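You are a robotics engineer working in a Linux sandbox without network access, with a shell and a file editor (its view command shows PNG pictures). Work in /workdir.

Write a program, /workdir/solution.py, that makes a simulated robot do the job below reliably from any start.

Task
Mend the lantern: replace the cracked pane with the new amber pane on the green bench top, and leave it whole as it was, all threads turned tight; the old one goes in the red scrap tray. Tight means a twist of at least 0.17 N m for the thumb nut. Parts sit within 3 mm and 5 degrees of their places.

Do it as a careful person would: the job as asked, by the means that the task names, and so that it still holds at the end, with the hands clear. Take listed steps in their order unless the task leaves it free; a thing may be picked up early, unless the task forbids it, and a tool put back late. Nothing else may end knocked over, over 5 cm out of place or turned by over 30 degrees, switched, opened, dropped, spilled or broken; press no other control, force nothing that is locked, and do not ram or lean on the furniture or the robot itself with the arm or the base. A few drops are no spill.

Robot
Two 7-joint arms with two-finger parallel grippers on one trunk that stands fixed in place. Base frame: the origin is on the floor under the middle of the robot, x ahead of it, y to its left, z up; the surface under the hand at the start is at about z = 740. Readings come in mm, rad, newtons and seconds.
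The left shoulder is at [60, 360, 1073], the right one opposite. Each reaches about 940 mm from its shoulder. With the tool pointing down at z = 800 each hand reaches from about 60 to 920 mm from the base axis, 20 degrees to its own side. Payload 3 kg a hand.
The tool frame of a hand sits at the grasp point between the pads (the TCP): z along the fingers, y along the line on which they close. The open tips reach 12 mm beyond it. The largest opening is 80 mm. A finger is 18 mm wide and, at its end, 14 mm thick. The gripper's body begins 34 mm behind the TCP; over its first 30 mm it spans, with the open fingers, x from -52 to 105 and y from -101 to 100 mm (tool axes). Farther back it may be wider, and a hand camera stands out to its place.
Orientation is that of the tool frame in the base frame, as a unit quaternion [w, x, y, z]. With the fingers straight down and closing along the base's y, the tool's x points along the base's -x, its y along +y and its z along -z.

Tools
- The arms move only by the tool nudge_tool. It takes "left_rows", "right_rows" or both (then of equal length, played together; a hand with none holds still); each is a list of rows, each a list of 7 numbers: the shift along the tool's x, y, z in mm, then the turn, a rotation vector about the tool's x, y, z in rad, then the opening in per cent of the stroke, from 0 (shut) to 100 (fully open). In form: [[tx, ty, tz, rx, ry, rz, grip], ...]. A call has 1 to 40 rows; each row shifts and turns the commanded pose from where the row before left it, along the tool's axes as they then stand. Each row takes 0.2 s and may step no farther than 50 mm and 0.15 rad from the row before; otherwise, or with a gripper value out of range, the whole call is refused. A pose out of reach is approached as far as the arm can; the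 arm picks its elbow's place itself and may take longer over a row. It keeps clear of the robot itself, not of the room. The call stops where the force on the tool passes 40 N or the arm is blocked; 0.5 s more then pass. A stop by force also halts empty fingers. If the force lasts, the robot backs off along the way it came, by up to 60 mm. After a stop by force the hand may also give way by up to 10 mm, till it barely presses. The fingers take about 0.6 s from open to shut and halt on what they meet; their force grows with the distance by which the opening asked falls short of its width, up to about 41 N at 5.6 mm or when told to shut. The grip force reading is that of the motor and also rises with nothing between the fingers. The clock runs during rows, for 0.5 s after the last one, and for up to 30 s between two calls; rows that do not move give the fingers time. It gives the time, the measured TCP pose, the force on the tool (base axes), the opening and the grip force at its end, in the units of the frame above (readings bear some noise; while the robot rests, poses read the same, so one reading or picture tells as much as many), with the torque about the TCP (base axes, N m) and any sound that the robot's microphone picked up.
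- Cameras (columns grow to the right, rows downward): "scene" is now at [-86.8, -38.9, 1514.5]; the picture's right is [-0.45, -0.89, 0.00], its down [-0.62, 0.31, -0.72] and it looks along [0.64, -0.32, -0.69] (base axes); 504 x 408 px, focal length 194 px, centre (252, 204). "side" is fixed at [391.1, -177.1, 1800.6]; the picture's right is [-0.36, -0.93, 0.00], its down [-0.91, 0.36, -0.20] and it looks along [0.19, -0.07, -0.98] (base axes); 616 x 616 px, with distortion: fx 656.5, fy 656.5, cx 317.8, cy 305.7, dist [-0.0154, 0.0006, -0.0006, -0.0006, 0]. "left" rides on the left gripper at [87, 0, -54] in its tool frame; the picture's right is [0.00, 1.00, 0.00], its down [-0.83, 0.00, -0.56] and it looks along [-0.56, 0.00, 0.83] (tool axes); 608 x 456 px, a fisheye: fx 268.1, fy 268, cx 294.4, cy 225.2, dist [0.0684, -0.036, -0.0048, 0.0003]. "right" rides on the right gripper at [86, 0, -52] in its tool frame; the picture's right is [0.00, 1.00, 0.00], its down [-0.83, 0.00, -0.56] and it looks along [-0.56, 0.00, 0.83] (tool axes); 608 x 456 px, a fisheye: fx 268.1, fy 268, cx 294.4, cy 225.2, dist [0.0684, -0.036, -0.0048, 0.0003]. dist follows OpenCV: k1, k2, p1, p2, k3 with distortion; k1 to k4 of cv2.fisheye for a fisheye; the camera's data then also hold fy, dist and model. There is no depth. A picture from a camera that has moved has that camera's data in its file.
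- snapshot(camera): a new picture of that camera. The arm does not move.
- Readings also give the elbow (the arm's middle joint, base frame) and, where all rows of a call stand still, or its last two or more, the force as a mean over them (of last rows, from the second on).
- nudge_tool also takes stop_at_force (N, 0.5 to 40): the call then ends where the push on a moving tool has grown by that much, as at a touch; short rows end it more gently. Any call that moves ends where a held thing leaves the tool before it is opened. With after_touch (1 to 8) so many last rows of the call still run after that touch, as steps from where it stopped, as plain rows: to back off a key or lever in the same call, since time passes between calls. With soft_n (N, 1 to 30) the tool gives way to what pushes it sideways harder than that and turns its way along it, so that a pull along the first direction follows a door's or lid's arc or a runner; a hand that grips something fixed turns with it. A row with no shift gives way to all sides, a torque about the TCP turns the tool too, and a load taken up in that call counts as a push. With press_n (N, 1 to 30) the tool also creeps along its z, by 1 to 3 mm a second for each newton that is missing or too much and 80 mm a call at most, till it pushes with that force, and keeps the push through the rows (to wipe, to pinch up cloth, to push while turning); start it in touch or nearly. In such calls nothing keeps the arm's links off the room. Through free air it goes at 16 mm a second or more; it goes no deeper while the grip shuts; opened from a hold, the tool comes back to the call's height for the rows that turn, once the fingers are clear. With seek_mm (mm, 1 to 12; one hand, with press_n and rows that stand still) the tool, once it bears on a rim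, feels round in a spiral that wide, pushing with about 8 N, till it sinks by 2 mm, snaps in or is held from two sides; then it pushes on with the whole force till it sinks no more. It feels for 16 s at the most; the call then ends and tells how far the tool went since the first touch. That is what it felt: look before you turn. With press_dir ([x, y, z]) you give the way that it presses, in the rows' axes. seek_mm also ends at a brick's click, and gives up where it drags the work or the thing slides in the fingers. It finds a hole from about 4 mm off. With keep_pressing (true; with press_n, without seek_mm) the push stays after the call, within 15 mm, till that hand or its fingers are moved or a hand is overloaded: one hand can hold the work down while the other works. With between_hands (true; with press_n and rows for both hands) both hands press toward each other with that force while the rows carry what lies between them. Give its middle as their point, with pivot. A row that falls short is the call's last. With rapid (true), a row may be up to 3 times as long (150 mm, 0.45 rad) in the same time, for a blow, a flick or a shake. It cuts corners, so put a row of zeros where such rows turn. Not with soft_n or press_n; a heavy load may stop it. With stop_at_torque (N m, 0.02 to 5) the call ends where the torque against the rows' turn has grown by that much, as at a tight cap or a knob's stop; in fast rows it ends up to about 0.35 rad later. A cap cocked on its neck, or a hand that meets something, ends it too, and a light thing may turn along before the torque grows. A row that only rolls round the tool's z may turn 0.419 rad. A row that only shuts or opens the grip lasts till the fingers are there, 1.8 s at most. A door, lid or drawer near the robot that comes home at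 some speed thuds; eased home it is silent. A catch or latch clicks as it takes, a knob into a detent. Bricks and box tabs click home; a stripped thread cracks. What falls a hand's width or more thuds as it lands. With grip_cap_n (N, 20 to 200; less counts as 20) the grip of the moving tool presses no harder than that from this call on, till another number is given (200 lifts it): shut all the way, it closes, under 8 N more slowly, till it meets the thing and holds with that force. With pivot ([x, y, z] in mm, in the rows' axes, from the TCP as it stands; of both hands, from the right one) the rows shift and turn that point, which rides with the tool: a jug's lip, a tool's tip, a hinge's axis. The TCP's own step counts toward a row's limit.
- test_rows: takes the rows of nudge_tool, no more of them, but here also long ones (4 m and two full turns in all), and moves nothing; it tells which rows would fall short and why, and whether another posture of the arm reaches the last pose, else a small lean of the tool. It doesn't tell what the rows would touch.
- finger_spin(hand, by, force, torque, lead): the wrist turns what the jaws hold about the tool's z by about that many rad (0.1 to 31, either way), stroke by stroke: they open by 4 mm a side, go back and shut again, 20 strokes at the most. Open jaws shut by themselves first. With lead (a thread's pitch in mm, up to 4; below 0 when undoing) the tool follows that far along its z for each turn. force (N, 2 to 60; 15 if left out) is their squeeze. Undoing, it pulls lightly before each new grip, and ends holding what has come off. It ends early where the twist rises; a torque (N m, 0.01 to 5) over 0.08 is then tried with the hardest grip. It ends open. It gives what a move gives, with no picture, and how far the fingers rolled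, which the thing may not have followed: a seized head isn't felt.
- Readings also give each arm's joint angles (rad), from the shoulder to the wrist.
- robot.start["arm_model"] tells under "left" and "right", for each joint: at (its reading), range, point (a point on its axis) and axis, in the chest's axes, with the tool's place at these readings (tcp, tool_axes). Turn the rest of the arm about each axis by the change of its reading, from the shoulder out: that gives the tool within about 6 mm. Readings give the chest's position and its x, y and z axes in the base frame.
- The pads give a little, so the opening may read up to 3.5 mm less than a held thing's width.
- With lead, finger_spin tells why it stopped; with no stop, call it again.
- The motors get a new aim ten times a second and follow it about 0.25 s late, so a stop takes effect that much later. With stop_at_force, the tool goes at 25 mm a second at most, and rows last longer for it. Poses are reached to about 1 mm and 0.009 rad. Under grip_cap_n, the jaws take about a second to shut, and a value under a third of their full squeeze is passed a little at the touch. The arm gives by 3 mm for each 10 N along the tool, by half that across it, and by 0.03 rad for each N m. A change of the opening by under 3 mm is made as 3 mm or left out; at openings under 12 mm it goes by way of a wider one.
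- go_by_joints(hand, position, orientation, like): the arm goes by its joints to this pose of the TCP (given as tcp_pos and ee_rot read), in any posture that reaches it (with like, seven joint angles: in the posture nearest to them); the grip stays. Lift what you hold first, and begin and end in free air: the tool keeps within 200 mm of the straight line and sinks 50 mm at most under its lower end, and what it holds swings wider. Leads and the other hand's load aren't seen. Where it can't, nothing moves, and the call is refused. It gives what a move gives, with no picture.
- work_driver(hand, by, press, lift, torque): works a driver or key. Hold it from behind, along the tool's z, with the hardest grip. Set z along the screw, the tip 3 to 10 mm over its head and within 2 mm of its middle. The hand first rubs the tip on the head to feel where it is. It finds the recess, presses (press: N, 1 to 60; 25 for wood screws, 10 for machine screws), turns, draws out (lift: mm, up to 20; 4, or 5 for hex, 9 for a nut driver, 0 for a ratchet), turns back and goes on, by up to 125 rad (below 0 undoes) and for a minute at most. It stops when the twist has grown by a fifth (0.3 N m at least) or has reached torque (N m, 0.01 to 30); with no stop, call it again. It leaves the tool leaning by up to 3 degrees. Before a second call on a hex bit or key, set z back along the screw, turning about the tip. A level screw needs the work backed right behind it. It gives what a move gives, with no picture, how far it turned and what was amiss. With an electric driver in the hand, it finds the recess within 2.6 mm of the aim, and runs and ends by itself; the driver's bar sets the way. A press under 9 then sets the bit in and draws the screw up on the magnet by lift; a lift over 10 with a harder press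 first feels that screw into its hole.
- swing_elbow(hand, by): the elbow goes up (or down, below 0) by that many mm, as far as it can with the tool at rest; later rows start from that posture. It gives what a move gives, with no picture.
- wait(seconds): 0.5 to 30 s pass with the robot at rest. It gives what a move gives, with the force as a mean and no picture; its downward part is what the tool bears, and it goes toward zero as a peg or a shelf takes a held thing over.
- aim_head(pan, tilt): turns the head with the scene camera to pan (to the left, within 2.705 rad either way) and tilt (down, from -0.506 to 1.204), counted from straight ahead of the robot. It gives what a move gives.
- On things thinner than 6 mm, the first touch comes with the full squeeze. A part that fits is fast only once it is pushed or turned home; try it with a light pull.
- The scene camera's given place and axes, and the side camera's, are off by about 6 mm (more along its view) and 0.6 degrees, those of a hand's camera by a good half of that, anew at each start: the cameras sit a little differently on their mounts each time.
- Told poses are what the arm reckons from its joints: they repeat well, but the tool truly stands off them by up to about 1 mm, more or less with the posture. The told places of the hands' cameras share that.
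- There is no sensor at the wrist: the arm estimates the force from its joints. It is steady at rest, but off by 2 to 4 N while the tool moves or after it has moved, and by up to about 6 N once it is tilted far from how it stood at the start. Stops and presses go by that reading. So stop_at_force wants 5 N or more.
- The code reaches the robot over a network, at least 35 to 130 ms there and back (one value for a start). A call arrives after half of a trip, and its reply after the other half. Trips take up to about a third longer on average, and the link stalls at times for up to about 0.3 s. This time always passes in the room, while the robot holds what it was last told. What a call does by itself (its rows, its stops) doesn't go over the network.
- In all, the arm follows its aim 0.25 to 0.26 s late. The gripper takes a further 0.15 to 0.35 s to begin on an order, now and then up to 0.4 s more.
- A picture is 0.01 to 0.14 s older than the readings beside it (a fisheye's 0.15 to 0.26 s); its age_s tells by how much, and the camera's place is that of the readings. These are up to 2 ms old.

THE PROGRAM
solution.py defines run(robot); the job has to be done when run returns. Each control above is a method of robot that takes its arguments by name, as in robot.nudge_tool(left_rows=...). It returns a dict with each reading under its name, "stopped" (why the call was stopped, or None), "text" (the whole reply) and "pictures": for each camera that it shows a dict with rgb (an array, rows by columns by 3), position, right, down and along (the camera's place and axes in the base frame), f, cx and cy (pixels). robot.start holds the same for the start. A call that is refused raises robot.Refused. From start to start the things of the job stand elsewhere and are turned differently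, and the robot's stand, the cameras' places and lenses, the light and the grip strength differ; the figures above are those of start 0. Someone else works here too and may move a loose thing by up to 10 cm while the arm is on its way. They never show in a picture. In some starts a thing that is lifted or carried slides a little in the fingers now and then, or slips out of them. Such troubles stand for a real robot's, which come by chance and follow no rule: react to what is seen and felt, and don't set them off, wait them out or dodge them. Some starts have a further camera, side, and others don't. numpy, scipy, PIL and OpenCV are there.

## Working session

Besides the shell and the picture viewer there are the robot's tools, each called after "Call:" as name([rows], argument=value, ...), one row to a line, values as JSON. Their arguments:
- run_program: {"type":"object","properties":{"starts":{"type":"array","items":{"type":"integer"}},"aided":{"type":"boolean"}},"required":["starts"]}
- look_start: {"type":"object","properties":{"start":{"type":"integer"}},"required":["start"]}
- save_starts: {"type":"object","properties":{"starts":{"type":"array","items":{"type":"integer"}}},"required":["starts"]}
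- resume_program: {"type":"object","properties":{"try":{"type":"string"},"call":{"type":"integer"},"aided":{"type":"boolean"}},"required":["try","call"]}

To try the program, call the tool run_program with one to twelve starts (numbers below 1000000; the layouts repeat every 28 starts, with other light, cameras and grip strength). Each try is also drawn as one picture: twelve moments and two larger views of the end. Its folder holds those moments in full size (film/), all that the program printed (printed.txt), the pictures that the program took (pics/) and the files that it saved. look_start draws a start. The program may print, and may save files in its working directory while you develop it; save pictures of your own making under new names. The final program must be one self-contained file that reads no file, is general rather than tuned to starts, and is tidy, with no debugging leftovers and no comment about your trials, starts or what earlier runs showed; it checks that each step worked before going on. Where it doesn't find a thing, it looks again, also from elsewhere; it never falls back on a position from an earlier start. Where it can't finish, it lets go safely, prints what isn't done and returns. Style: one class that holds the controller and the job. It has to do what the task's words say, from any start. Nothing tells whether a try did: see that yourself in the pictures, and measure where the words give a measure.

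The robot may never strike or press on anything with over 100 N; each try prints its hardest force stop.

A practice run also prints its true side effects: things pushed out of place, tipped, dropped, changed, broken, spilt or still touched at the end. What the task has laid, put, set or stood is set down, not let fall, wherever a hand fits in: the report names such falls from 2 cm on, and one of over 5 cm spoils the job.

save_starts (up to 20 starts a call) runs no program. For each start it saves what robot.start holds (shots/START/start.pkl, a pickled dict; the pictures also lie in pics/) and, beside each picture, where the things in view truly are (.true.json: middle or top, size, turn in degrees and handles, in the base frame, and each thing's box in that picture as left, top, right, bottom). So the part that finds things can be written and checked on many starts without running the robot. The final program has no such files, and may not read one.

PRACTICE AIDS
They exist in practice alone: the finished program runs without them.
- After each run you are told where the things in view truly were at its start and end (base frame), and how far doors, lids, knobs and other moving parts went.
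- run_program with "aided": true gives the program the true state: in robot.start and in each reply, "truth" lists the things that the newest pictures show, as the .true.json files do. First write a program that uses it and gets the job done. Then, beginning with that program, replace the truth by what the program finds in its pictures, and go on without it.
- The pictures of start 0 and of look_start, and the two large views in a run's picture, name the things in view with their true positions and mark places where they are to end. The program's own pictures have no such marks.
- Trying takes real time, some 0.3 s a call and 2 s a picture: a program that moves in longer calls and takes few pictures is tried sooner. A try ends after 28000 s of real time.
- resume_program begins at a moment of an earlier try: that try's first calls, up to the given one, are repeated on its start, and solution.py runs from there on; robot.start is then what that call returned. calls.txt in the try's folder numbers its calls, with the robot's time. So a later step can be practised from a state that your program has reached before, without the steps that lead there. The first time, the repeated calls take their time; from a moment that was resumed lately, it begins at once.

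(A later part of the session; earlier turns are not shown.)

```bash
cd /workdir && cat src/f_job.py
```

```text
    # ----------------------------------------------------------------------------- handling

    def hover(self, tool):
        """This pose, but at the lantern raised till all is above its top, as it may have been moved."""
        if gap(tool, self.lantern.T) > 2 * WALL:
            return tool
        moving = [thing(fingers(0), tool)] + ([thing(self.held.solids, tool @ self.hold)] if self.held else [])
        return raised(tool, max(0, outline([self.lantern])[:, 2].max() + 20 - outline(moving)[:, 2].min()))

    def feasible(self, part, grasps, rise=0):
        """Those of the grasps, set higher by rise, that leave the fingers room and haven't failed twice."""
        T = self.where(part)
        tools = self.usable([raised(T @ G, rise) for G in grasps], 1, part.opening)
        return [inverse(T) @ tool for tool in tools
                if sum(gap(tool, other) < 6 and abs(tool[:3, 1] @ other[:3, 1]) > 0.9 for other in part.misses) < 2]

    def usual_grasp(self, part):
        """One of the usual poses of the tool on the part, if there is one by which it gets to its next place."""
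        if part.fallen:
            return None
        T, grasps = self.where(part), self.feasible(part, part.grasps)
        if part.seated or part.kind == "nut":
            wishes = [[T]] if part.spot is None else [turned_by(part.spot, part.period), [T]]
        else:
            wishes = [turned_by(self.lantern.T @ part.home, period) for period in part.keying]
        return first_of(self.best_of([(G, [T @ G, goal @ G]) for G in grasps for goal in goals]) for goals in wishes)

    def awkward_grasp(self, part):
        """A pose of the tool on a part that can't be taken in the usual way."""
        T = self.where(part)
        choices = (self.feasible(part, grasps, rise) for grasps in part.awkward for rise in part.rises)
        grasp = first_of(self.best_of([(G, [T @ G, backed(T @ G, 35)]) for G in grasps]) for grasps in choices)
        if grasp is None:
            raise RuntimeError(f"{part.name} lies where the fingers can't get round it")
        return grasp

    def take(self, part):
        """Close the fingers on the part. True if that is by one of the usual grasps."""
        if abs(self.read("joint angles")[2]) > np.pi / 2:  # the shoulder has turned over
            self.unwind()
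        for _ in range(8):
            usual = self.usual_grasp(part)
            grasp = self.awkward_grasp(part) if usual is None else usual
            self.opening = part.opening
            self.travel(self.hover(backed(self.where(part) @ grasp, 35)))
            if not part.fallen and not self.locate(self.lantern if part.seated else part):
                continue
            target = self.where(part) @ grasp
            self.align(backed(target, 26))
            if self.descend(target, step=5) < 2.5:
                hold = inverse(self.tool()) @ self.where(part)
                self.set_opening(0)
                if abs(self.read("gripper_width") - part.width) < 3.6:
                    self.held, self.hold = part, pose((hold[0, 3], inverse(grasp)[1, 3], hold[2, 3]))
                    self.hold[:3, :3], part.misses = inverse(grasp)[:3, :3], []
                    return usual is not None
                self.set_opening(part.opening)
            part.misses.append(target)
            self.move(backed(target, 35))
            if part.fallen:
                self.find(part, self.where(part))
        raise RuntimeError(f"{part.name} can't be grasped")

    def lift(self):
        """Draw the held part straight up, clear of where it stood."""
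        part = self.held
        part.solids, part.seated, part.fallen = KINDS[part.kind]["solids"], False, False
        self.assemble()
        goals = [self.hover(raised(self.aim, height)) for height in range(36, 200, 12)]
        if not self.move(next((T for T, room in zip(goals, self.rooms(goals, 0)) if room > 10), goals[0]), step=8):
            raise RuntimeError(f"{part.name} is stuck")

    def pick_up(self, part):
        """Take the part off its place. True if the hand then has it by one of the usual grasps."""
        lying = part.kind == "pane" and part.fallen and tilt_of(part.T) > MAX_LEAN
        usual = self.take_lying(part) if lying else self.take(part)
        if part.kind == "nut" and part.seated:
            self.unscrew()
        self.lift()
        if part.kind == "pane" and not usual:
            self.regrasp()
        return usual or part.kind == "pane"

    def fetch(self, part):
        """Pick up a loose part; till that is by one of the usual grasps, park it anew."""
        for _ in range(8):
            if self.pick_up(part):
                return
            self.park()
        raise RuntimeError(f"{part.name} can't be stood up")

    def let_go(self, seated=False):
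        part, self.held = self.held, None
        part.T, part.seated = self.tool() @ self.hold, seated
        self.assemble()
        self.play([self.eased()] * 2, [0, part.opening])
        self.move(raised(self.aim, 35), step=20, rest=4)

    def bookings(self, but):
        return [thing(part.solids, part.spot) for part in self.parts if part is not but and part.spot is not None]

    def bare_spots(self, part, least, ample):
        """Poses for the part with at least so much bare bench round it; those with ample room, and near, come first."""
        free = self.bare.copy()
        for item in self.things() + self.bookings(but=part):
            cv2.fillConvexPoly(free, footprint(item, self.cells[0, 0]), 0)
        clearance = cv2.distanceTransform(np.pad(free, 1), cv2.DIST_L2, 5)[1:-1, 1:-1] * CELL
        places, spots = self.cells[::4, ::4], []
        out = np.linalg.norm((places - self.shoulder)[..., :2], axis=-1)
        remoteness = np.linalg.norm(places - self.lantern.T[:3, 3], axis=-1) + np.maximum(out, 600)
        for yaw in np.arange(0, part.period, np.pi / 12):
            shape = np.zeros((49, 49), np.uint8)
            cv2.fillConvexPoly(shape, footprint(thing(part.solids, upright(0, 0, 0, yaw)), -24 * CELL), 1)
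            room = cv2.erode(clearance, shape)[::4, ::4] * (out > 335)  # closer in, the hand can't point down
            merit = 8 * np.minimum(room, ample) - remoteness
            spots += [(m, place, yaw) for m, place in zip(merit[room > least], places[room > least])]
        return (upright(*place, yaw) for _, place, yaw in sorted(spots, key=lambda spot: -spot[0]))

    def handy_spots(self, part):
        """Bare spots, some way apart, at which the hand has room and to which it gets with ease."""
        found, things = [], self.things() + self.bookings(but=part)
        for spot in self.bare_spots(part, self.leeway, self.leeway):
            tools = [spot @ G for G in part.grasps if self.reaches(spot @ G) and self.stretch(spot @ G) < 700]
            if (tools and all(gap(spot, other) > 25 for other in found)
                    and any(room > 20 and self.route(raised(tool, 30))
                            for tool, room in zip(tools, self.rooms(tools, things=things)))):
                found.append(spot)
                yield spot

    def plan_parking(self):
        """Book places for the two big parts, as roomy as the bench allows, so that the nuts are put elsewhere."""
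        for self.leeway in (34, 26, 20, 14, 6):
            for self.roof.spot in self.handy_spots(self.roof):
                self.frame.spot = first_of(self.handy_spots(self.frame))
                if self.frame.spot is not None:
                    return
        raise RuntimeError("there is no room on the bench for the lantern's parts")

    def set_down(self, choose):
        """Bring the held part down on the first bare spot for which choose gives a tool pose with enough room."""
        ample, blocked = self.leeway + 2 if lean_of(self.hold) < 0.6 else 120, []
        for room, spot in ((room, spot) for room in (14, 4) for spot in self.bare_spots(self.held, room, ample)):
            goal = choose(spot, room + 4) if all(gap(spot, other) > 80 for other in blocked) else None
            if goal is None or self.route(raised(goal, 30)) is None:
                continue
            resting = goal @ self.hold
            self.travel(raised(goal, 30))
            self.check_hold(self.look())
            goal = resting @ inverse(self.hold)
            self.descend(raised(goal, 8), step=5)
            if self.descend(raised(goal, -4)) < 8 + self.unseen_slide():
                return
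            self.move(raised(goal, 30))
            blocked.append(spot)
            if len(blocked) == 4:
                break
        raise RuntimeError(f"there is no place to put {self.held.name}")

    def unseen_slide(self):
        """How far the held part may hang lower than it is thought to."""
        return 22 if self.held.kind == "pane" else 3

    def park(self):
        """Set the held part down on the bench: upright if the hand can lean that far, else on its side."""
        part, lean = self.held, lean_of(self.hold)
        axis = unit(np.cross(self.hold[2, :3], -UP))
        tilts = np.unique(np.maximum(0 if lean < 1.3 else 1.5, lean - np.arange(0.45, 0.86, 0.08)))
        lies = [pose(turn=axis * tilt) for tilt in tilts]
        lies = [raised(lie, -outline([thing(part.solids, lie)])[:, 2].min()) for lie in lies]

        def choose(spot, margin):
            return first_of(self.carry_pose(spot, part.period, margin if lean < 0.1 else 2.5, lie) for lie in lies)

        self.set_down(choose)
        part.spot = None
        self.let_go()
        if lean < 0.1:
            self.locate(part)
        else:
            self.find(part, part.T)

    def set_right(self, part):
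        """Park a loose part anew till it stands upright and can be taken in the usual way."""
        for _ in range(8):
            if part.seated or (self.parked(part) and self.usual_grasp(part) is not None):
                return
            self.pick_up(part)
            self.park()
        raise RuntimeError(f"{part.name} can't be stood up")

    def regrasp(self):
        """Stand the held pane on the bench, and shift the fingers round it to the middle of its top."""
        pane = self.held
        grasp = min(pane.grasps, key=lambda G: np.linalg.norm(turn_between(G, inverse(self.hold))))

        def choose(spot, margin):
            T = self.best_of([(T, [T @ grasp, T @ inverse(self.hold)]) for T in turned_by(spot, np.pi)], margin + 7)
            return None if T is None else T @ inverse(self.hold)

        self.set_down(choose)
        target = at_height(self.tool() @ self.hold, BENCH) @ grasp
        self.held = None
        self.set_opening(12.5)
        reached = self.follow(self.line(self.aim, target, step=6) + [target] * 2)
        self.held, self.hold = pane, inverse(grasp) if reached else inverse(self.tool()) @ target @ inverse(grasp)
        self.play([self.aim] * 4, [0] * 4)
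        standing = at_height(self.tool() @ self.hold, BENCH)
        self.hold = inverse(self.tool()) @ standing @ pose((pane_shift(self.look(), standing), 0, 0))
        self.lift()

    def seat(self):
        """Lower the held part into its place in the lantern; a nut onto the start of its thread."""
        part, failures = self.held, 0
        home = raised(part.home, THREAD if part.kind == "nut" else 0)
        for attempt in range(10):
            goal = first_of(self.carry_pose(self.lantern.T @ home, period) for period in part.keying)
            if goal is None:
                raise RuntimeError(f"{part.name} can't be brought to its place")
            self.travel(self.hover(raised(goal, part.depth + 20)))
            view = self.look()
            self.check_hold(view)
            if self.locate(self.lantern, view):
                T, yaw = self.lantern.T @ home, yaw_of(self.tool() @ self.hold)
                yaw -= (part.kind != "nut") * wrapped(yaw - yaw_of(T), np.pi)
                goal = upright(*T[:3, 3], yaw) @ inverse(self.hold)
                self.align(raised(goal, part.depth + 6 + self.unseen_slide()))
                if self.lower(goal, part.depth):
                    return
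                self.move(at_height(self.aim, goal[2, 3] + part.depth + 45), step=8)
            elif attempt % 3 < 2:
                continue
            failures += 1
            if part.kind != "pane":  # it may have tipped in the fingers
                self.park()
                self.fetch(part)
            elif failures % 2 == 0:
                self.regrasp()
        raise RuntimeError(f"{part.name} doesn't go into its place")

    def lower(self, goal, depth):
        """Lower the held part by depth into goal. If a small one bears on a rim, feel for the way in.
        A broad one would tip and wedge on a stud, so it goes on only if it has slipped over both."""
        broad = self.held.kind in BROAD
        entered = raised(goal, depth - 5 if broad else max(depth - 7, -1))
        bears = self.descend(entered) > 3
        if broad and (bears or self.has_tipped()):
            return False
        if bears:
            self.play([self.aim] * 3, press_n=8, seek_mm=4)
            if self.tool()[2, 3] > entered[2, 3] + 3:
                return False
            goal = at_height(self.aim, goal[2, 3])
        if self.aim[2, 3] > goal[2, 3] + 8:
            self.descend(raised(goal, 5), step=5)
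        return self.descend(raised(goal, -2)) < 1.5 + self.unseen_slide()

    def lay_in_tray(self):
        """Lean the held pane over the tray's floor, set its foot down and let it sink on a finger."""
        pane = self.held
        for _ in range(4):
            options = []
            for yaw in yaw_of(self.tray.T) + np.arange(0, 2 * np.pi, np.pi / 12):
                for back, turn in ((42, 0), (42, np.pi), (28, 0), (28, np.pi)):
                    foot = upright(*self.tray.T[:2, 3], BENCH + 5.5, yaw) @ pose((0, back, 0), (0.66, 0, 0))
                    goal = foot @ upright(0, 0, 0, turn) @ inverse(self.hold)
                    options.append(((goal, -heading(yaw + np.pi / 2)), [goal, raised(goal, 40)]))
            choice = self.best_of(options, 3)
            if choice is None:
                raise RuntimeError("the scrap tray is out of reach")
            goal, away = choice
            before = self.tray.T
            self.travel(raised(goal, 40))
            if self.locate(self.tray):
                goal = self.tray.T @ inverse(before) @ goal
                self.descend(raised(goal, 8), step=5)
                if self.descend(raised(goal, -4)) < self.unseen_slide():
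                    break
                self.move(raised(goal, 40))
        else:
            raise RuntimeError("the cracked pane doesn't go into the tray")
        self.held = pane.T = None
        self.move(raised(self.aim, 1))
        for width in (12, 24, 40, 60, 80):
            self.set_opening(width)
        self.move(shifted(self.aim, 5 * away - 4 * UP), step=3)
        self.move(shifted(self.aim, 12 * away), step=3, rest=1)
        self.move(raised(self.aim, 60), step=20, rest=4)
< truncated lines 289-316 >
...eturn all(np.abs((inverse(self.bench.T) @ lie)[:2, 3]) < self.bench.solids[0].half[:2] - 20)

    def ways(self, pane, lie, ends):
        """The straight ways of the pane's middle from lie to the ends, turning it all along, early or late.
        Each comes with the loose parts that are in it; the free and short ones are first."""
        rim, others, ways = outline([thing(PANE, inverse(lie) @ pane.T)]), self.things(but=pane), []
        margins = [min(5, distance_to(item, carry_points(lie, rim)).min()) - 1 for item in others]
        for end, span in product(ends, ((0, 1), (0, 0.4), (0.6, 1))):
            shift, turn = end[:3, 3] - lie[:3, 3], turn_between(lie, end)
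            shares = np.linspace(0, 1, int(gap(lie, end) / 8 + abs(turn[2]) / 0.05) + 2)
            lies = [shifted(lie @ pose(turn=turn * np.interp(s, span, (0, 1))), shift * s) for s in shares]
            swept = np.concatenate([carry_points(T, rim) for T in lies])
            met = [item for item, margin in zip(others, margins) if distance_to(item, swept).min() < margin]
            if all(any(item is part for part in self.parts) for item in met):
                ways.append((gap(lie, end) + sum(size_of(item.solids) + 200 for item in met), lies, met))
        return [(lies, met) for _, lies, met in sorted(ways, key=lambda way: way[0])]

    def pressings(self, lies):
        """The tool's poses with the fingertips on a pane at each of these places, in runs between which
        the hand is turned anew. None if it has no room somewhere."""
        runs = []
        while len(lies) > 1:
            choices = [[T @ tool_down(14.5 * UP, yaw) for T in lies] for yaw in ALL_ROUND]
            runs.append(max(map(self.usable_start, choices), key=len))
            if len(runs[-1]) < 2:
                return None
            lies = lies[len(runs[-1]) - 1:]
        return runs

    def usable_start(self, poses):
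        """The poses up to the first that is out of reach or leaves the hand no room."""
        fine = (self.reaches(T) and room > 2.5 for T, room in zip(poses, self.rooms(poses)))
        return [T for T, _ in zip(poses, takewhile(bool, fine))]

    def slide(self, pane, lie, ends):
        """Press the fingertips on the lying pane, and slide it to one of the ends. The way is cleared first."""
        for lies, met in self.ways(pane, lie, ends)[:30]:
            runs = self.pressings(lies)
            if runs:
                break
        else:
            raise RuntimeError(f"{pane.name} lies where the fingers can't get at it")
        for T in lies:
            cv2.fillConvexPoly(self.bare, footprint(thing(PANE, T @ inverse(lie) @ pane.T), self.cells[0, 0]), 0)
        for part in met:
            self.pick_up(part)
            self.park()
        self.opening = 58.0
        for run in runs:
            self.travel(raised(run[0], 45))
            self.descend(raised(run[0], -3), step=4)
            self.play([at_height(T, self.aim[2, 3]) for T in run], press_n=8)
            self.move(raised(run[-1], 45), step=8)
            pane.T = run[-1] @ inverse(run[0]) @ pane.T

    def scoop_pose(self, lie):
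        """The tool's pose round the edge of a pane that juts out at lie, if the hand gets there."""
        edge, stand = lie @ pose((0, -PANE_TOP / 2, -6), (SCOOP_LEAN, 0, 0)), thing(STAND, np.eye(4))
        tools = [edge @ tool_down((0, SCOOP_OPENING / 2, -6), yaw) for yaw in (0, np.pi)]
        return first_of(tool for tool in sorted(tools, key=self.strain)
                        if distance_to(stand, outline([thing(HAND, backed(tool, 35))])).min() > 40
                        and self.stretch(backed(tool, 35)) < STRETCH[1] - 10 and self.can_follow(backed(tool, 35)))

    def scoop(self, pane, tool):
        """Raise the pane's edge on the lower finger, till it leans as the hand does, and grip it."""
        self.opening, hover = SCOOP_OPENING, raised(backed(tool, 35), 110)
        self.travel(hover)
        self.align(backed(tool, 35))
        self.descend(tool, step=5)
        self.move(raised(self.aim, 21), step=3)
        self.set_opening(0)
        if abs(self.read("gripper_width") - pane.width) < 3.6:
            self.held, self.hold = pane, inverse(pane.grasps[0])
        else:
            self.move(hover)

    # --------------------------------------------------------------------------------- nuts

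    def stroke_range(self, place):
        """The longest run of rolls through which the hand has room at this place."""
        rolls = np.arange(*EASY_ROLLS, 0.05)
        tall = [item for item in self.things() if item is not self.lantern]
        poses = [tool_down(place, self.yaw_for(place, roll)) for roll in rolls]
        free = [room > 12 for room in self.rooms(poses, things=tall)]
        edges = np.flatnonzero(np.diff(np.r_[0, free, 0])).reshape(-1, 2)
        first, last = max(edges, key=lambda run: run[1] - run[0], default=(0, 0))
        if last - first < 6:
            raise RuntimeError("there is no room to turn a nut")
        return sorted(self.yaw_for(place, rolls[[first, last - 1]]))

    def yaw(self, T):
        return self.yaw_for(T[:3, 3], self.attitude(T)[1])

    def rolling(self, place, first, last, rise=0.0):
        """The poses of a roll about the tool's own axis, from one yaw to another."""
        shares = np.linspace(0, 1, int(abs(last - first) / 0.4) + 2)[1:]
        return [tool_down(place + rise * share * UP, first + (last - first) * share) for share in shares]

    def grip_anew(self, place, yaw, then=()):
        """Open, roll the hand back to yaw, close it on the nut with the TCP at place and go on through then."""
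        eased, now, above = self.eased(), self.yaw(self.aim), place + 2 * UP
        back = [eased, tool_down(above, now), *self.rolling(above, now, yaw)]
        if not self.play([eased] + back, [0] + [self.held.opening] * len(back)):
            raise RuntimeError("the hand met something beside a nut")
        self.aim = self.tool()
        self.play([tool_down(place, yaw)] * 2 + list(then), [self.held.opening] + [0] * (1 + len(then)))

    def run_nut(self, first, last):
        """Turn the held nut, stroke by stroke, from the first number of turns off its seat to the last."""
        place = self.where(self.held)[:3, 3] + NUT_GRIP * UP
        low, high = self.stroke_range(place)
        yaw = low if last > first else high
        turns = np.linspace(first, last, int(abs(last - first) * 2 * np.pi / (high - low)) + 2)
        heights = np.minimum(THREAD, turns * PITCH)
        for more, height, rise in zip(np.diff(turns), heights, np.diff(heights)):
            start = place + height * UP
            self.grip_anew(start, yaw, self.rolling(start, yaw, yaw + more * 2 * np.pi, rise))

    def unscrew(self):
        """Run the held nut up its stud. If it hangs on at the top, run it in a little and out again."""
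        turns = 0.0
        for _ in range(4):
            self.run_nut(turns, TURNS + 0.6)
            self.hold = inverse(tool_down((0, 0, self.tool()[2, 3] - self.where(self.held)[2, 3] - THREAD), 0))
            if self.comes_off():
                return
            turns = TURNS - 0.7
            self.run_nut(TURNS, turns)
        raise RuntimeError("a thumb nut doesn't come off")

    def comes_off(self):
        """Raise the nut a little. If the lantern rises with it, lower it again."""
        start = self.aim
        self.held.seated = False
        self.assemble()
        self.move(raised(start, 6), step=3, rest=4)
        found = fit(self.lantern, [self.look()], self.things(but=self.lantern), (5, 5, 4, 0.04, 0.04, 0.1))
        self.held.seated = True
        if (found.T @ self.held.home)[2, 3] < self.where(self.held)[2, 3] + 2.5:
            return True
        self.move(start, step=2)
        return False

    def screw_down(self):
        """Run the nut down its stud, and then pull it round bit by bit till it is tight.

        One reading of the twist tells little, and its offset is learnt while the nut runs freely.
        The nut is tight once several readings in a row are at twice TIGHT, or once two grips have slipped
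        on it at more than TIGHT, or once it drags the pressed-down lantern round, which takes more still."""
        place = at_height(self.tool() @ self.hold, BENCH + SEAT["nut"] + NUT_GRIP)[:3, 3]
        low, high = self.stroke_range(place)
        turns, spent, wary, slips, drags, idle, twists = 0.0, True, 0, 0, 0, [], []

        def twist_over(least, readings):
            return sum(twists[-readings:]) > readings * least

        while not (twist_over(2.2 * TIGHT, 5) or slips == 2 or drags + twist_over(TIGHT, 3) >= 2):
            if turns > TURNS + 2:
                raise RuntimeError("a thumb nut doesn't get tight")
            if spent:
                self.grip_anew(place + max(0, THREAD - turns * PITCH) * UP, high)
            before, to_go = self.yaw(self.aim), (TURNS - 0.15 - turns) * 2 * np.pi
            if to_go > PULL and wary <= 0:
                wary = 0 if self.press_round(min(before - low, to_go), stop_at_torque=0.4) else 12
                drags, twists = 0, []
                idle += [] if wary else [self.read("moment")[2]]
            else:
                if not twists:
                    self.dragged(place)  # the lantern also creeps while the nut runs freely
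                self.press_round(PULL)
                twists.append(self.read("moment")[2] - np.median(idle or 0))
                drags += int(self.dragged(place) > PULL / 2)
                wary -= not twist_over(TIGHT, 1)
            sunk = self.tool()[2, 3] < place[2] - 1.8
            slips += sunk and twist_over(TIGHT, 6)
            turns += (before - self.yaw(self.aim)) / (2 * np.pi)
            spent = sunk or self.yaw(self.aim) - low < PULL
        if self.tool()[2, 3] > place[2] + 3:
            raise RuntimeError("a thumb nut jams before it is down")

    def press_round(self, angle, **options):
        """Turn the held nut clockwise, pressing on it."""
        yaw = self.yaw(self.aim)
        return self.play(self.rolling(self.aim[:3, 3], yaw, yaw - angle), press_n=10, **options)

    def dragged(self, place):
        """How far the lantern has turned clockwise round the stud at place since it was last seen."""
        view, last = self.look(), self.lantern.T
        guesses = [pose(place, -angle * UP) @ pose(-place) @ last for angle in np.arange(0, 0.6, 0.04)]
        fits = [fit(thing(self.lantern.solids, T), [view], play=(1, 1, 0, 0, 0, 0.02), reaches=(6, 2)) for T in guesses]
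        found = max(fits, key=lambda found: found.count)
        if found.share > 0.35:
            self.lantern.T = found.T
        return turn_between(self.lantern.T, last)[2]

    # -------------------------------------------------------------------------------- steps

    def lose(self, part, how):
        """Break off the step, because its part has gone astray."""
        self.stray, self.held = part, None
        raise RuntimeError(f"{part.name} {how}")

    def persist(self, step):
        """Do the step; if its part goes astray, find that and begin again."""
        for tries_left in range(5, -1, -1):
            try:
                return step()
            except RuntimeError:
                if self.stray is None or not tries_left:
                    raise
                self.recover()

    def recover(self):
        """Find where the stray part has come to rest."""
        part, self.stray, last = self.stray, None, self.tool() @ self.hold
        part.T, part.seated = None, False
        self.assemble()
        self.opening = part.opening
        self.move(self.hover(raised(self.aim, 50)), rest=8)
        if part is not self.old_pane or not self.tray_holds_pane():
            self.find(part, last)

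    def take_off(self, part):
        if part.seated:
            self.pick_up(part)
            self.park()
        self.set_right(part)

    def scrap_old_pane(self):
        if self.old_pane.seated or self.old_pane.T is not None:
            self.pick_up(self.old_pane)
            self.lay_in_tray()
            if not self.tray_holds_pane():
                self.lose(self.old_pane, "can't be seen in the tray")

    def put_on(self, part):
        if part.seated:
            return
        self.fetch(part)
        self.seat()
        if part.kind == "nut":
            self.screw_down()
        self.let_go(seated=True)
        view = self.look()
        self.locate(self.lantern, view)
        if part.kind != "nut" and not self.sits_in_place(part, [view]):
            self.lose(part, "doesn't sit in its place")

    def steps(self):
        first, second = self.nuts
        return [("find the things", self.take_stock),
                ("take off the first nut", lambda: self.take_off(first)),
                ("take off the second nut", lambda: self.take_off(second)),
                ("take off the roof", lambda: self.take_off(self.roof)),
                ("take off the frame", lambda: self.take_off(self.frame)),
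                ("put the cracked pane in the tray", self.scrap_old_pane),
                ("put in the new pane", lambda: self.put_on(self.new_pane)),
                ("put on the frame", lambda: self.put_on(self.frame)),
                ("put on the roof", lambda: self.put_on(self.roof)),
                ("screw on the first nut", lambda: self.put_on(second)),
                ("screw on the second nut", lambda: self.put_on(first)),
                ("draw back", self.draw_back)]

    def draw_back(self):
        self.opening = 80.0
        self.travel(tool_down((350, -330 * self.side, BENCH + 380), np.pi))

    def put_away(self):
        """Set the held part down on the bench or in the tray, or else bring it back to its place in the lantern."""
        try:
            if self.held.kind == "pane":
                self.lay_in_tray()
            else:
                self.park()
        except RuntimeError:
            if self.held is None:
                return
            self.seat()
            self.let_go(seated=True)

    def give_up(self):
        """Let go of the held part where it is borne, and draw back."""
        try:
            if self.held and (self.held.seated or self.read("contact_force")[2] > 5):
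                self.let_go()
            elif self.held:
                self.put_away()
            self.move(self.hover(raised(self.aim, 40)), stop_at_force=10)
            self.draw_back()
        except Exception as trouble:
            print(f"The arm stays where it is: {trouble}.")

    def mend(self):
        steps = self.steps()
        for number, (_, step) in enumerate(steps):
            try:
                self.persist(step)
            except Exception as trouble:
                print(f"Stopped: {trouble}. Not done: {', '.join(name for name, _ in steps[number:])}.")
                self.give_up()
                return
        print("The lantern is mended.")


def run(robot):
    LanternMender(robot).mend()
```

```bash
cd /workdir && sed -n 286,320p src/f_job.py; cat lz.sh; cat ev.sh; ./rs.sh 093_start320 6 6; cat solution.py
```

```text
        self.move(shifted(self.aim, 5 * away - 4 * UP), step=3)
        self.move(shifted(self.aim, 12 * away), step=3, rest=1)
        self.move(raised(self.aim, 60), step=20, rest=4)

    # ------------------------------------------------------------------------- a lying pane

    def take_lying(self, pane):
        """A pane is wider than the fingers open. Draw it off what it leans on, slide it till its long side
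        juts over the bench's front edge, and take it there; that is none of the usual grasps."""
        length, depth, _ = self.bench.solids[0].half
        brink = self.bench.T @ pose((0, PANE_TOP / 2 - JUT - depth, 2.5))
        for _ in range(10):
            askew = wrapped(yaw_of(pane.T) - yaw_of(brink), np.pi)
            lie = upright(*carry_points(pane.T, PANE[0].middle), yaw_of(brink) + askew)
            if lie[2, 3] > BENCH + 6:
                downhill = bearing(pane.T[:3, 1] * pane.T[2, 1])
                ends = [shifted(lie, 32 * heading(downhill + aside)) for aside in (0, 0.5, -0.5, 1, -1)]
                self.slide(pane, lie, [end for end in ends if self.bears(end)])
            elif abs((inverse(brink) @ lie)[1, 3]) > 4 or abs(askew) > 0.1 or self.scoop_pose(lie) is None:
                ends = [brink @ pose((x, 0, 0)) for x in np.arange(120 - length, length - 120, 15)]
                self.slide(pane, lie, [end for end in ends if self.scoop_pose(end) is not None])
            else:
                self.scoop(pane, self.scoop_pose(lie))
            if self.held:
                return False
            self.find(pane, pane.T)
        raise RuntimeError(f"{pane.name} can't be got off the bench")

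    def bears(self, lie):
        """Whether the bench bears a pane whose middle is at lie."""
        return all(np.abs((inverse(self.bench.T) @ lie)[:2, 3]) < self.bench.solids[0].half[:2] - 20)

    def ways(self, pane, lie, ends):
        """The straight ways of the pane's middle from lie to the ends, turning it all along, early or late.
        Each comes with the loose parts that are in it; the free and short ones are first."""
#!/bin/bash
# compact log of a recovery: skips the calls of find
W=${W:-150} ./lg.sh $1 ${2:-6} ${3:-99} | sed 's/ q7 .*E\[[^]]*\]//' | awk '/> find/{f=1} /MADE|EXC|^ > [^f]/{f=0} !f' | grep -v "snap\|test every\|fit white\|sits \|SITS"
#!/bin/bash
grep '^ [<>]\|FORCED\|EXC\|== \|HELD\|hold \|seek\|SITS\|MADE' runs/$1/log.txt | sed 's/ q7 .*E\[[^]]*\]//'| grep -v 'dragged\|check_hold\|> lower\|> lift\|set_right\|let_go\|stroke_r' | cut -c1-${W:-110}
== step 6 put in the new pane call 185 t 421 real 438 cpu 41
import sys;sys.path.insert(0,"/workdir")
import harness
from harness import *
def run(robot):
    harness.run(robot,resume="/workdir/runs/093_start320/ck6.pkl",until=6,before=None)
```

```bash
cd /workdir && cat src/d_job.py
```

```text
# ---------------------------------------------------------------------------------- the job

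ROLLS = (-3.63, 2.05)  # what the last joint can do, counted from where the camera faces the shoulder
EASY_ROLLS = (-3.1, 1.6)  # what it can do wherever the elbow is
STRETCH = (250.0, 716.0)  # how far the wrist may be from the shoulder
ELBOW_UP = (0.0, 0.0, 2.1, 0.0, 1.05, 0.0)  # the angles of the joints after the first, with the upper arm straight up
GIVE = 0.35  # how far the arm yields along the tool for each newton
PITCH, TURNS = 1.0, 6.0  # a nut's rise per turn, and by how many turns it is screwed on
THREAD = PITCH * TURNS
NUT_GRIP = 15.5  # the height of the TCP over a nut's underside
TIGHT = 0.17  # N m
PULL = 0.1  # the last of a nut's way goes in turns this short
QUARTERS = np.arange(4) * np.pi / 2
MOUNT_PLAY = (4, 4, 8, 0.01, 0.01, 0.01)

MAX_LEAN = 0.87  # how far the hand may lean from straight down
JUT = 23.0  # how far a lying pane is slid over the bench's edge
SCOOP_LEAN, SCOOP_OPENING = 1.25, 30.0  # how the hand goes round it there
ALL_ROUND, HALF_ROUND = np.arange(0, 2 * np.pi, 0.25), np.arange(0, np.pi, 0.1)


def tipped(grasps, tips):
    """The grasps turned about the line on which the fingers close; above 0 the camera's side goes up."""
    return [G @ pose(turn=(0, tip, 0)) for G in grasps for tip in tips]


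def ever_more_tipped(grasps):
    """Lists of the grasps tipped ever farther; less so toward the camera, which would meet the bench."""
    return [tipped(grasps, (tip, -0.65 * tip)) for tip in np.arange(0, 3.6, 0.1)]


def endwise(middle):
    """Grasps from all round on the two ends of a part."""
    return [upright(0, 0, middle, yaw) @ pose(turn=(side * np.pi / 2, 0, 0)) for yaw in ALL_ROUND for side in (-1, 1)]


def anyhow(middle):
    """Grasps from all sides on a part that is about as round as a ball."""
    return [pose((0, 0, middle), turn) @ pose((0, 0, -3)) for turn in Rotation.random(2000, 0).as_rotvec()]


def across_bar(sides, y, z, places):
    """Grasps from above across a bar that runs along x, at these places on it."""
    return [upright(0, 0, 0, side) @ tool_down((x, y, z), yaw) for side in sides for x in places for yaw in (0, np.pi)]


def stud_holes(*heights):
    return [((x, y, z), np.sign(x * y)) for x in (-WALL, WALL) for y in (-WALL, WALL) for z in heights]


def turned_about(point, turn):
    return pose(point, turn) @ pose(np.negative(point))


# What is known of each kind of part:
#   width, opening: how wide it is where it is held, and how far the fingers open to go round it
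#   depth: how far it rises before it is free of its seat
#   period, flip: the turns after which it looks the same; mimic: the one after which it nearly does
#   keying: the turns after which it goes into its place again; the way round that it was comes first
#   marks, holes: the pattern that it is sought by, and its spots with a hole (1) or without (-1)
#   grasps: the tool's usual poses on it
#   awkward, rises: lists of further ones, the better first, and how much higher the fingers may be set
KINDS = {
    "nut": dict(solids=NUT, width=24.0, opening=36.0, depth=8.0, keying=[0.25],
                period=0.25, flip=np.eye(4), mimic=turned_about((0, 0, 12), (np.pi, 0, 0)),
                marks=top_marks(NUT[:1], 0), holes=[((0, 0, 0), 1), ((0, 0, 22), -1)],
                grasps=[tool_down((0, 0, NUT_GRIP), yaw) for yaw in ALL_ROUND],
                awkward=[*ever_more_tipped([tool_down((0, 0, 14.5), yaw) for yaw in ALL_ROUND]),
                         endwise(11), anyhow(11)],
                rises=(0, 5, 10)),
    "roof": dict(solids=ROOF, width=27.0, opening=50.0, depth=20.0, keying=[2 * np.pi, np.pi],
                 period=np.pi / 2, flip=np.eye(4), mimic=upright(0, 0, 0, np.pi / 2),
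                 marks=top_marks(ROOF[:1], 0), holes=stud_holes(6),
                 grasps=[tool_down((0, 0, 42), yaw) for yaw in QUARTERS],
                 awkward=ever_more_tipped([tool_down((0, 0, 42), yaw) for yaw in ALL_ROUND]), rises=(0, 5)),
    "frame": dict(solids=FRAME, width=24.0, opening=42.0, depth=34.0, keying=[2 * np.pi, np.pi],
                  period=np.pi / 2, flip=turned_about((0, 0, 7), unit(np.array([1, 1, 0])) * np.pi),
                  mimic=upright(0, 0, 0, np.pi / 2), marks=top_marks(FRAME, 0), holes=stud_holes(0, 14),
                  grasps=across_bar(QUARTERS, -WALL, 14, [0]),
                  awkward=ever_more_tipped(across_bar(QUARTERS, -WALL, 13, (-20, 0, 20))), rises=(0, 4)),
    "pane": dict(solids=PANE, width=5.0, opening=22.0, depth=88.0, keying=[np.pi],
                 period=np.pi, flip=turned_about(PANE[0].middle, (np.pi, 0, 0)),
                 mimic=turned_about(PANE[0].middle, (0, np.pi / 2, 0)), marks=top_marks(PANE + RACK, -8), holes=[],
                 grasps=across_bar([0], 0, PANE_TOP - 8, [0]),
                 awkward=[tipped(across_bar([0], 0, PANE_TOP - 10, (-33, -22, -12, 12, 22, 33)),
                                 np.arange(-0.85, 0.86, 0.05))],
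                 rises=(0,)),
}
BROAD = ("roof", "frame")  # these hide much from the camera, and tip in the fingers when they bear on a stud


def new_part(kind, name, home=None):
    """A part that is seated at home, its pose in the lantern, or else is at T: stood there, or fallen.
    spot is the place on the bench that is booked for it, misses are the tool's poses that failed to grasp it."""
    return Record(**KINDS[kind], kind=kind, name=name, home=home, seated=home is not None, fallen=False,
                  T=None, spot=None, misses=[])


def seated_solids(parts, count=None):
    """The solids, or the first count of them, of each of the parts that is seated, in the lantern's frame."""
    return [s for part in parts if part.seated for s in moved(part.solids[:count], part.home)]


class LanternMender:
    """The controller and the job. A step that can't be done raises a RuntimeError that says why."""

    def __init__(self, robot):
        self.robot, self.state = robot, robot.start
        self.use("right")
        self.mount = np.eye(4)  # where the hand's camera truly sits, from where it is told to
        self.held, self.hold = None, None  # the part in the hand, and its pose in the tool frame
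        self.stray = None  # the part that has left the fingers, or isn't where it was put
        self.nuts = [new_part("nut", "a thumb nut", upright(x, y, SEAT["nut"], 0)) for x, y in STUDS]
        self.roof = new_part("roof", "the roof", upright(0, 0, SEAT["roof"], 0))
        self.frame = new_part("frame", "the frame", upright(0, 0, SEAT["frame"], 0))
        self.panes = [new_part("pane", "a pane", upright(0, 0, 0, yaw) @ pose((0, -WALL, SEAT["pane"])))
                      for yaw in QUARTERS]
        self.new_pane = new_part("pane", "the new pane")
        self.new_pane.solids = PANE + RACK  # till it is lifted, the two are sought as one
        self.parts = [*self.nuts, self.roof, self.frame, *self.panes, self.new_pane]
        self.lantern = thing(BODY, None, kind="lantern", name="the lantern", period=np.pi)
        self.tray = thing(TRAY, None, kind="tray", name="the scrap tray", period=np.pi,
                          marks=top_marks([solid("red", (-85, 85), (-75, 75), (0, 25))], 0))
        self.rack, self.fixtures = thing(RACK, None), []
        self.old_pane = self.bench = self.cells = self.bare = self.leeway = None
        self.assemble()

    # ------------------------------------------------------------------------------ the arm

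    def use(self, hand):
        self.hand, self.side = hand, 1 if hand == "right" else -1
        self.shoulder = np.add(self.robot.start["chest position"], self.robot.start["arm_model"][hand]["point"][0])
        self.aim, self.opening = self.tool(), min(80.0, self.read("gripper_width"))

    def read(self, name):
        return self.state[f"{self.hand}_{name}"]

    def tool(self):
        w, x, y, z = self.read("ee_rot")
        return pose(self.read("tcp_pos"), Rotation.from_quat([x, y, z, w]).as_rotvec())

    def rows(self, poses, openings):
        """The rows that lead from the present aim through these poses, as the tools' argument."""
        rows = [[*(inverse(A) @ B)[:3, 3], *turn_between(A, B), opening / 0.8]
                for A, B, opening in zip([self.aim, *poses], poses, openings)]
        return {f"{self.hand}_rows": np.round(rows, 6).tolist()}

    def play(self, poses, openings=None, **options):
        """Run one row for each pose, with these openings or the present one. True if nothing stopped them."""
        openings = openings or [self.opening] * len(poses)
        for first in range(0, len(poses), 40):
            last = min(first + 40, len(poses))
            self.state = self.robot.nudge_tool(**self.rows(poses[first:last], openings[first:last]), **options)
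            self.aim, self.opening = poses[last - 1], openings[last - 1]
            if self.state["stopped"] or "seek_mm" in options:
                self.aim = self.tool()
            if "press_n" in options and not self.state["stopped"]:
                self.aim = at_height(self.aim, self.tool()[2, 3] - GIVE * options["press_n"])
            if self.held and self.read("gripper_width") < self.held.width - 3.6:
                self.lose(self.held, "slipped out of the fingers")
            if self.state["stopped"]:
                return False
        return True

    def set_opening(self, width):
        self.play([self.aim], [width])

    def eased(self):
        """The aim at which the hand no longer presses down."""
        return at_height(self.aim, max(self.aim[2, 3], self.tool()[2, 3]))

    def heed_reading(self):
        """In free air, take half of what the tool lacks of its aim for a lasting error."""
        error = inverse(self.aim) @ self.tool()
        self.aim = self.aim @ pose(error[:3, 3] / 2, turn_between(np.eye(4), error) / 2)

    def wrist(self, T):
        out = T[:3, 3] - self.shoulder
        return T[:3, 3] - 207 * T[:3, 2] - 88 * unit(out - T[:3, 2] * (out @ T[:3, 2]))

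    def yaw_for(self, place, roll):
        return bearing(place - self.shoulder) + np.pi - self.side * roll

    def attitude(self, T):
        """The hand's lean from straight down, as a rotation vector, and the roll of its last joint."""
        lean = unit(np.cross(-UP, T[:3, 2])) * lean_of(T)
        roll = self.side * (self.yaw_for(T[:3, 3], 0) - yaw_of(pose(turn=-lean) @ T))
        return lean, wrapped(roll - np.mean(ROLLS)) + np.mean(ROLLS)

    def stretch(self, T):
        return np.linalg.norm(self.wrist(T) - self.shoulder)

    def reaches(self, T):
        """Whether the arm gets there. Far out, the elbow has no choice and the whole roll can be used;
        close in, the wrist is bent too far for the fingers to point outward."""
        least, most = ROLLS if self.stretch(T) > 550 else EASY_ROLLS
        outward = max(0, T[:3, 2] @ heading(bearing(T[:3, 3] - self.shoulder)))
        return (lean_of(T) < MAX_LEAN and STRETCH[0] + 220 * outward < self.stretch(T) < STRETCH[1]
                and least <= self.attitude(T)[1] <= most)

    def strain(self, T):
        """How awkward a pose is for the arm."""
        beyond = max(0, self.stretch(T) - 690, STRETCH[0] + 200 * lean_of(T) - self.stretch(T))
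        return 3 * abs(self.attitude(T)[1]) + 40 * lean_of(T) + 0.5 * beyond

    def can_follow(self, goal):
        """Whether the robot says that the arm can go from where it is to goal. Asked for leaning poses only."""
        if lean_of(goal) < 0.2:
            return True
        poses = self.line(self.aim, goal)
        poses = poses[::-(len(poses) // 40 + 1)][::-1]
        return "fall short" not in self.robot.test_rows(**self.rows(poses, [self.opening] * len(poses)))["text"]

    def line(self, A, B, step=40.0):
        """The poses of a straight move, rolling the way that the last joint can follow."""
        ends = []
        for T in (A, B):
            lean, roll = self.attitude(T)
            ends.append(np.array([*T[:3, 3], *lean, self.yaw_for(T[:3, 3], roll)]))
        change = ends[1] - ends[0]
        count = max(np.linalg.norm(change[:3]) / step, (np.linalg.norm(change[3:6]) + abs(change[6])) / 0.14)
        return [pose(s[:3], s[3:6]) @ tool_down((0, 0, 0), s[6]) for s in np.linspace(*ends, int(count) + 2)[1:]]

    def move(self, goal, step=40.0, rest=0, **options):
        return self.play(self.line(self.aim, goal, step) + [goal] * rest, **options)

    def align(self, goal):
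        """Go exactly to a pose close by, through free air."""
        for _ in range(3):
            self.move(goal, step=15, rest=1)
            self.heed_reading()
            if gap(self.tool(), goal) < 0.7:
                break

    def descend(self, goal, step=2.0):
        """Go gently down to goal, or till the hand bears on something. Tells how far it stays above."""
        for _ in range(6):
            before = self.tool()[2, 3]
            if self.move(goal, step, stop_at_force=6) or not goal[2, 3] + 2 < self.tool()[2, 3] < before - 1:
                break
        return self.tool()[2, 3] - goal[2, 3]

    # ------------------------------------------------------------------------ finding a way

    def assemble(self):
        """Bring the lantern's model, and the pattern it is sought by, up to date with its parts."""
        self.lantern.solids = BODY + seated_solids(self.parts)
        topmost = (seated_solids([self.roof, *self.nuts], 1) or seated_solids([self.frame])
                   or BODY[:1] + POSTS + seated_solids(self.parts))
        self.lantern.marks = top_marks(topmost)

    def where(self, part):
        return self.lantern.T @ part.home if part.seated else part.T

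    def parked(self, part):
        """Whether the part stands upright and flat on the bench."""
        return not part.seated and part.T[2, 3] + tilt_of(part.T) * size_of(part.solids) / 2 < BENCH + 4

    def things(self, but=None):
        """All that is known to stand on the bench."""
        loose = [part for part in self.parts if not part.seated and part is not self.held]
        return [item for item in (self.lantern, self.tray, self.rack, *self.fixtures, *loose)
                if item is not but and item.T is not None]

    def rooms(self, poses, width=None, things=None):
        """For each pose of the tool, how far hand and forearm stay off the things and the bench.
        With width, the fingers at that opening count too, and so does the part that they hold."""
        things = self.things() if things is None else things
        moving = [thing(HAND, np.eye(4))]
        if width is not None:
            moving += [thing(fingers(width), np.eye(4))] + ([thing(self.held.solids, self.hold)] if self.held else [])
        fixed, own = outline(things), outline(moving)
        for T in poses:
            points, theirs = carry_points(T, own), carry_points(inverse(T), fixed)
            back = unit(self.shoulder - self.wrist(T))
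            across = unit(np.cross(back, T[:3, 2]))
            forearm = self.wrist(T) + np.vstack([np.outer(np.arange(0, 300, 20), back), 50 * across, -50 * across])
            yield min(points[:, 2].min() - BENCH, *(distance_to(item, theirs).min() for item in moving),
                      *(distance_to(item, points).min() for item in things),
                      *(distance_to(item, forearm).min() - 60 for item in things))

    def route(self, goal):
        """The poses of the lowest way to goal that keeps clear of everything, if there is one."""
        start = self.aim
        margin = min(20, *self.rooms([start, goal], self.opening)) - 1.5
        routes = [[start, goal]] if gap(start, goal) < 40 else []
        for first, back in ((0, 0), (0, 100), (100, 100)):
            for level in BENCH + np.arange(80, 420, 30):
                leave, arrive = (at_height(T, max(level, T[2, 3], goal[2, 3])) for T in (start, goal))
                corners = [shifted(T, by * heading(bearing(self.shoulder - T[:3, 3])))
                           for T, by in ((leave, first), (leave, back), (arrive, back), (arrive, first))]
                routes.append([start, *corners, goal])
        for route in routes:
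            legs = [(A, B) for A, B in zip(route, route[1:]) if not np.allclose(A, B)]
            probes = [T for leg in legs for T in self.line(*leg, step=20)]
            if (all(STRETCH[0] - 25 < self.stretch(T) < STRETCH[1] + 4 for T in probes)
                    and all(room > margin for room in self.rooms(probes, self.opening))):
                return [T for A, B in legs for T in self.line(A, B) + [B]] + [goal] * 3
        return None

    def follow(self, route):
        """Run along the route. True if the tool got to its end."""
        if not self.play(route):
            raise RuntimeError("the arm met something on its way")
        lack = inverse(self.tool()) @ route[-1]
        if np.linalg.norm(lack[:3, 3]) > 8 or np.linalg.norm(turn_between(self.tool(), route[-1])) > 0.05:
            self.aim = self.tool()
            return False
        self.heed_reading()
        return True

    def unwind(self):
        """Bring the arm back into its usual posture, with the elbow up. This is done high over the bench,
        so far out that the upper arm stands straight: there the shoulder can turn with the tool at rest."""
        yaw = bearing(self.lantern.T[:3, 3] - self.shoulder)
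        goal = at_height(tool_down(self.shoulder + 540 * heading(yaw), yaw + np.pi), BENCH + 350)
        route = self.route(goal)
        if route:
            x, y, z, w = Rotation.from_matrix(goal[:3, :3]).as_quat().tolist()
            there = dict(hand=self.hand, position=goal[:3, 3].tolist(), orientation=[w, x, y, z])
            with suppress(self.robot.Refused):
                if not self.follow(route):
                    self.state = self.robot.go_by_joints(**there)
                self.state = self.robot.swing_elbow(hand=self.hand, by=300)
                self.state = self.robot.go_by_joints(**there, like=[self.side * yaw, *ELBOW_UP])
            self.aim = self.tool()

    def travel(self, goal):
        """Go to goal; if the arm falls short, once more from its usual posture."""
        route = self.route(goal)
        if route and self.follow(route):
            return
        self.unwind()
        route = self.route(goal)
        if not route or not self.follow(route):
            raise RuntimeError("the arm can't get to where it has to go")

    def usable(self, poses, margin=15.0, width=None):
        """Those of the poses that are in reach and leave the hand this much room."""
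        poses = [T for T in poses if self.reaches(T)]
        return [T for T, room in zip(poses, self.rooms(poses, width)) if room > margin]
```

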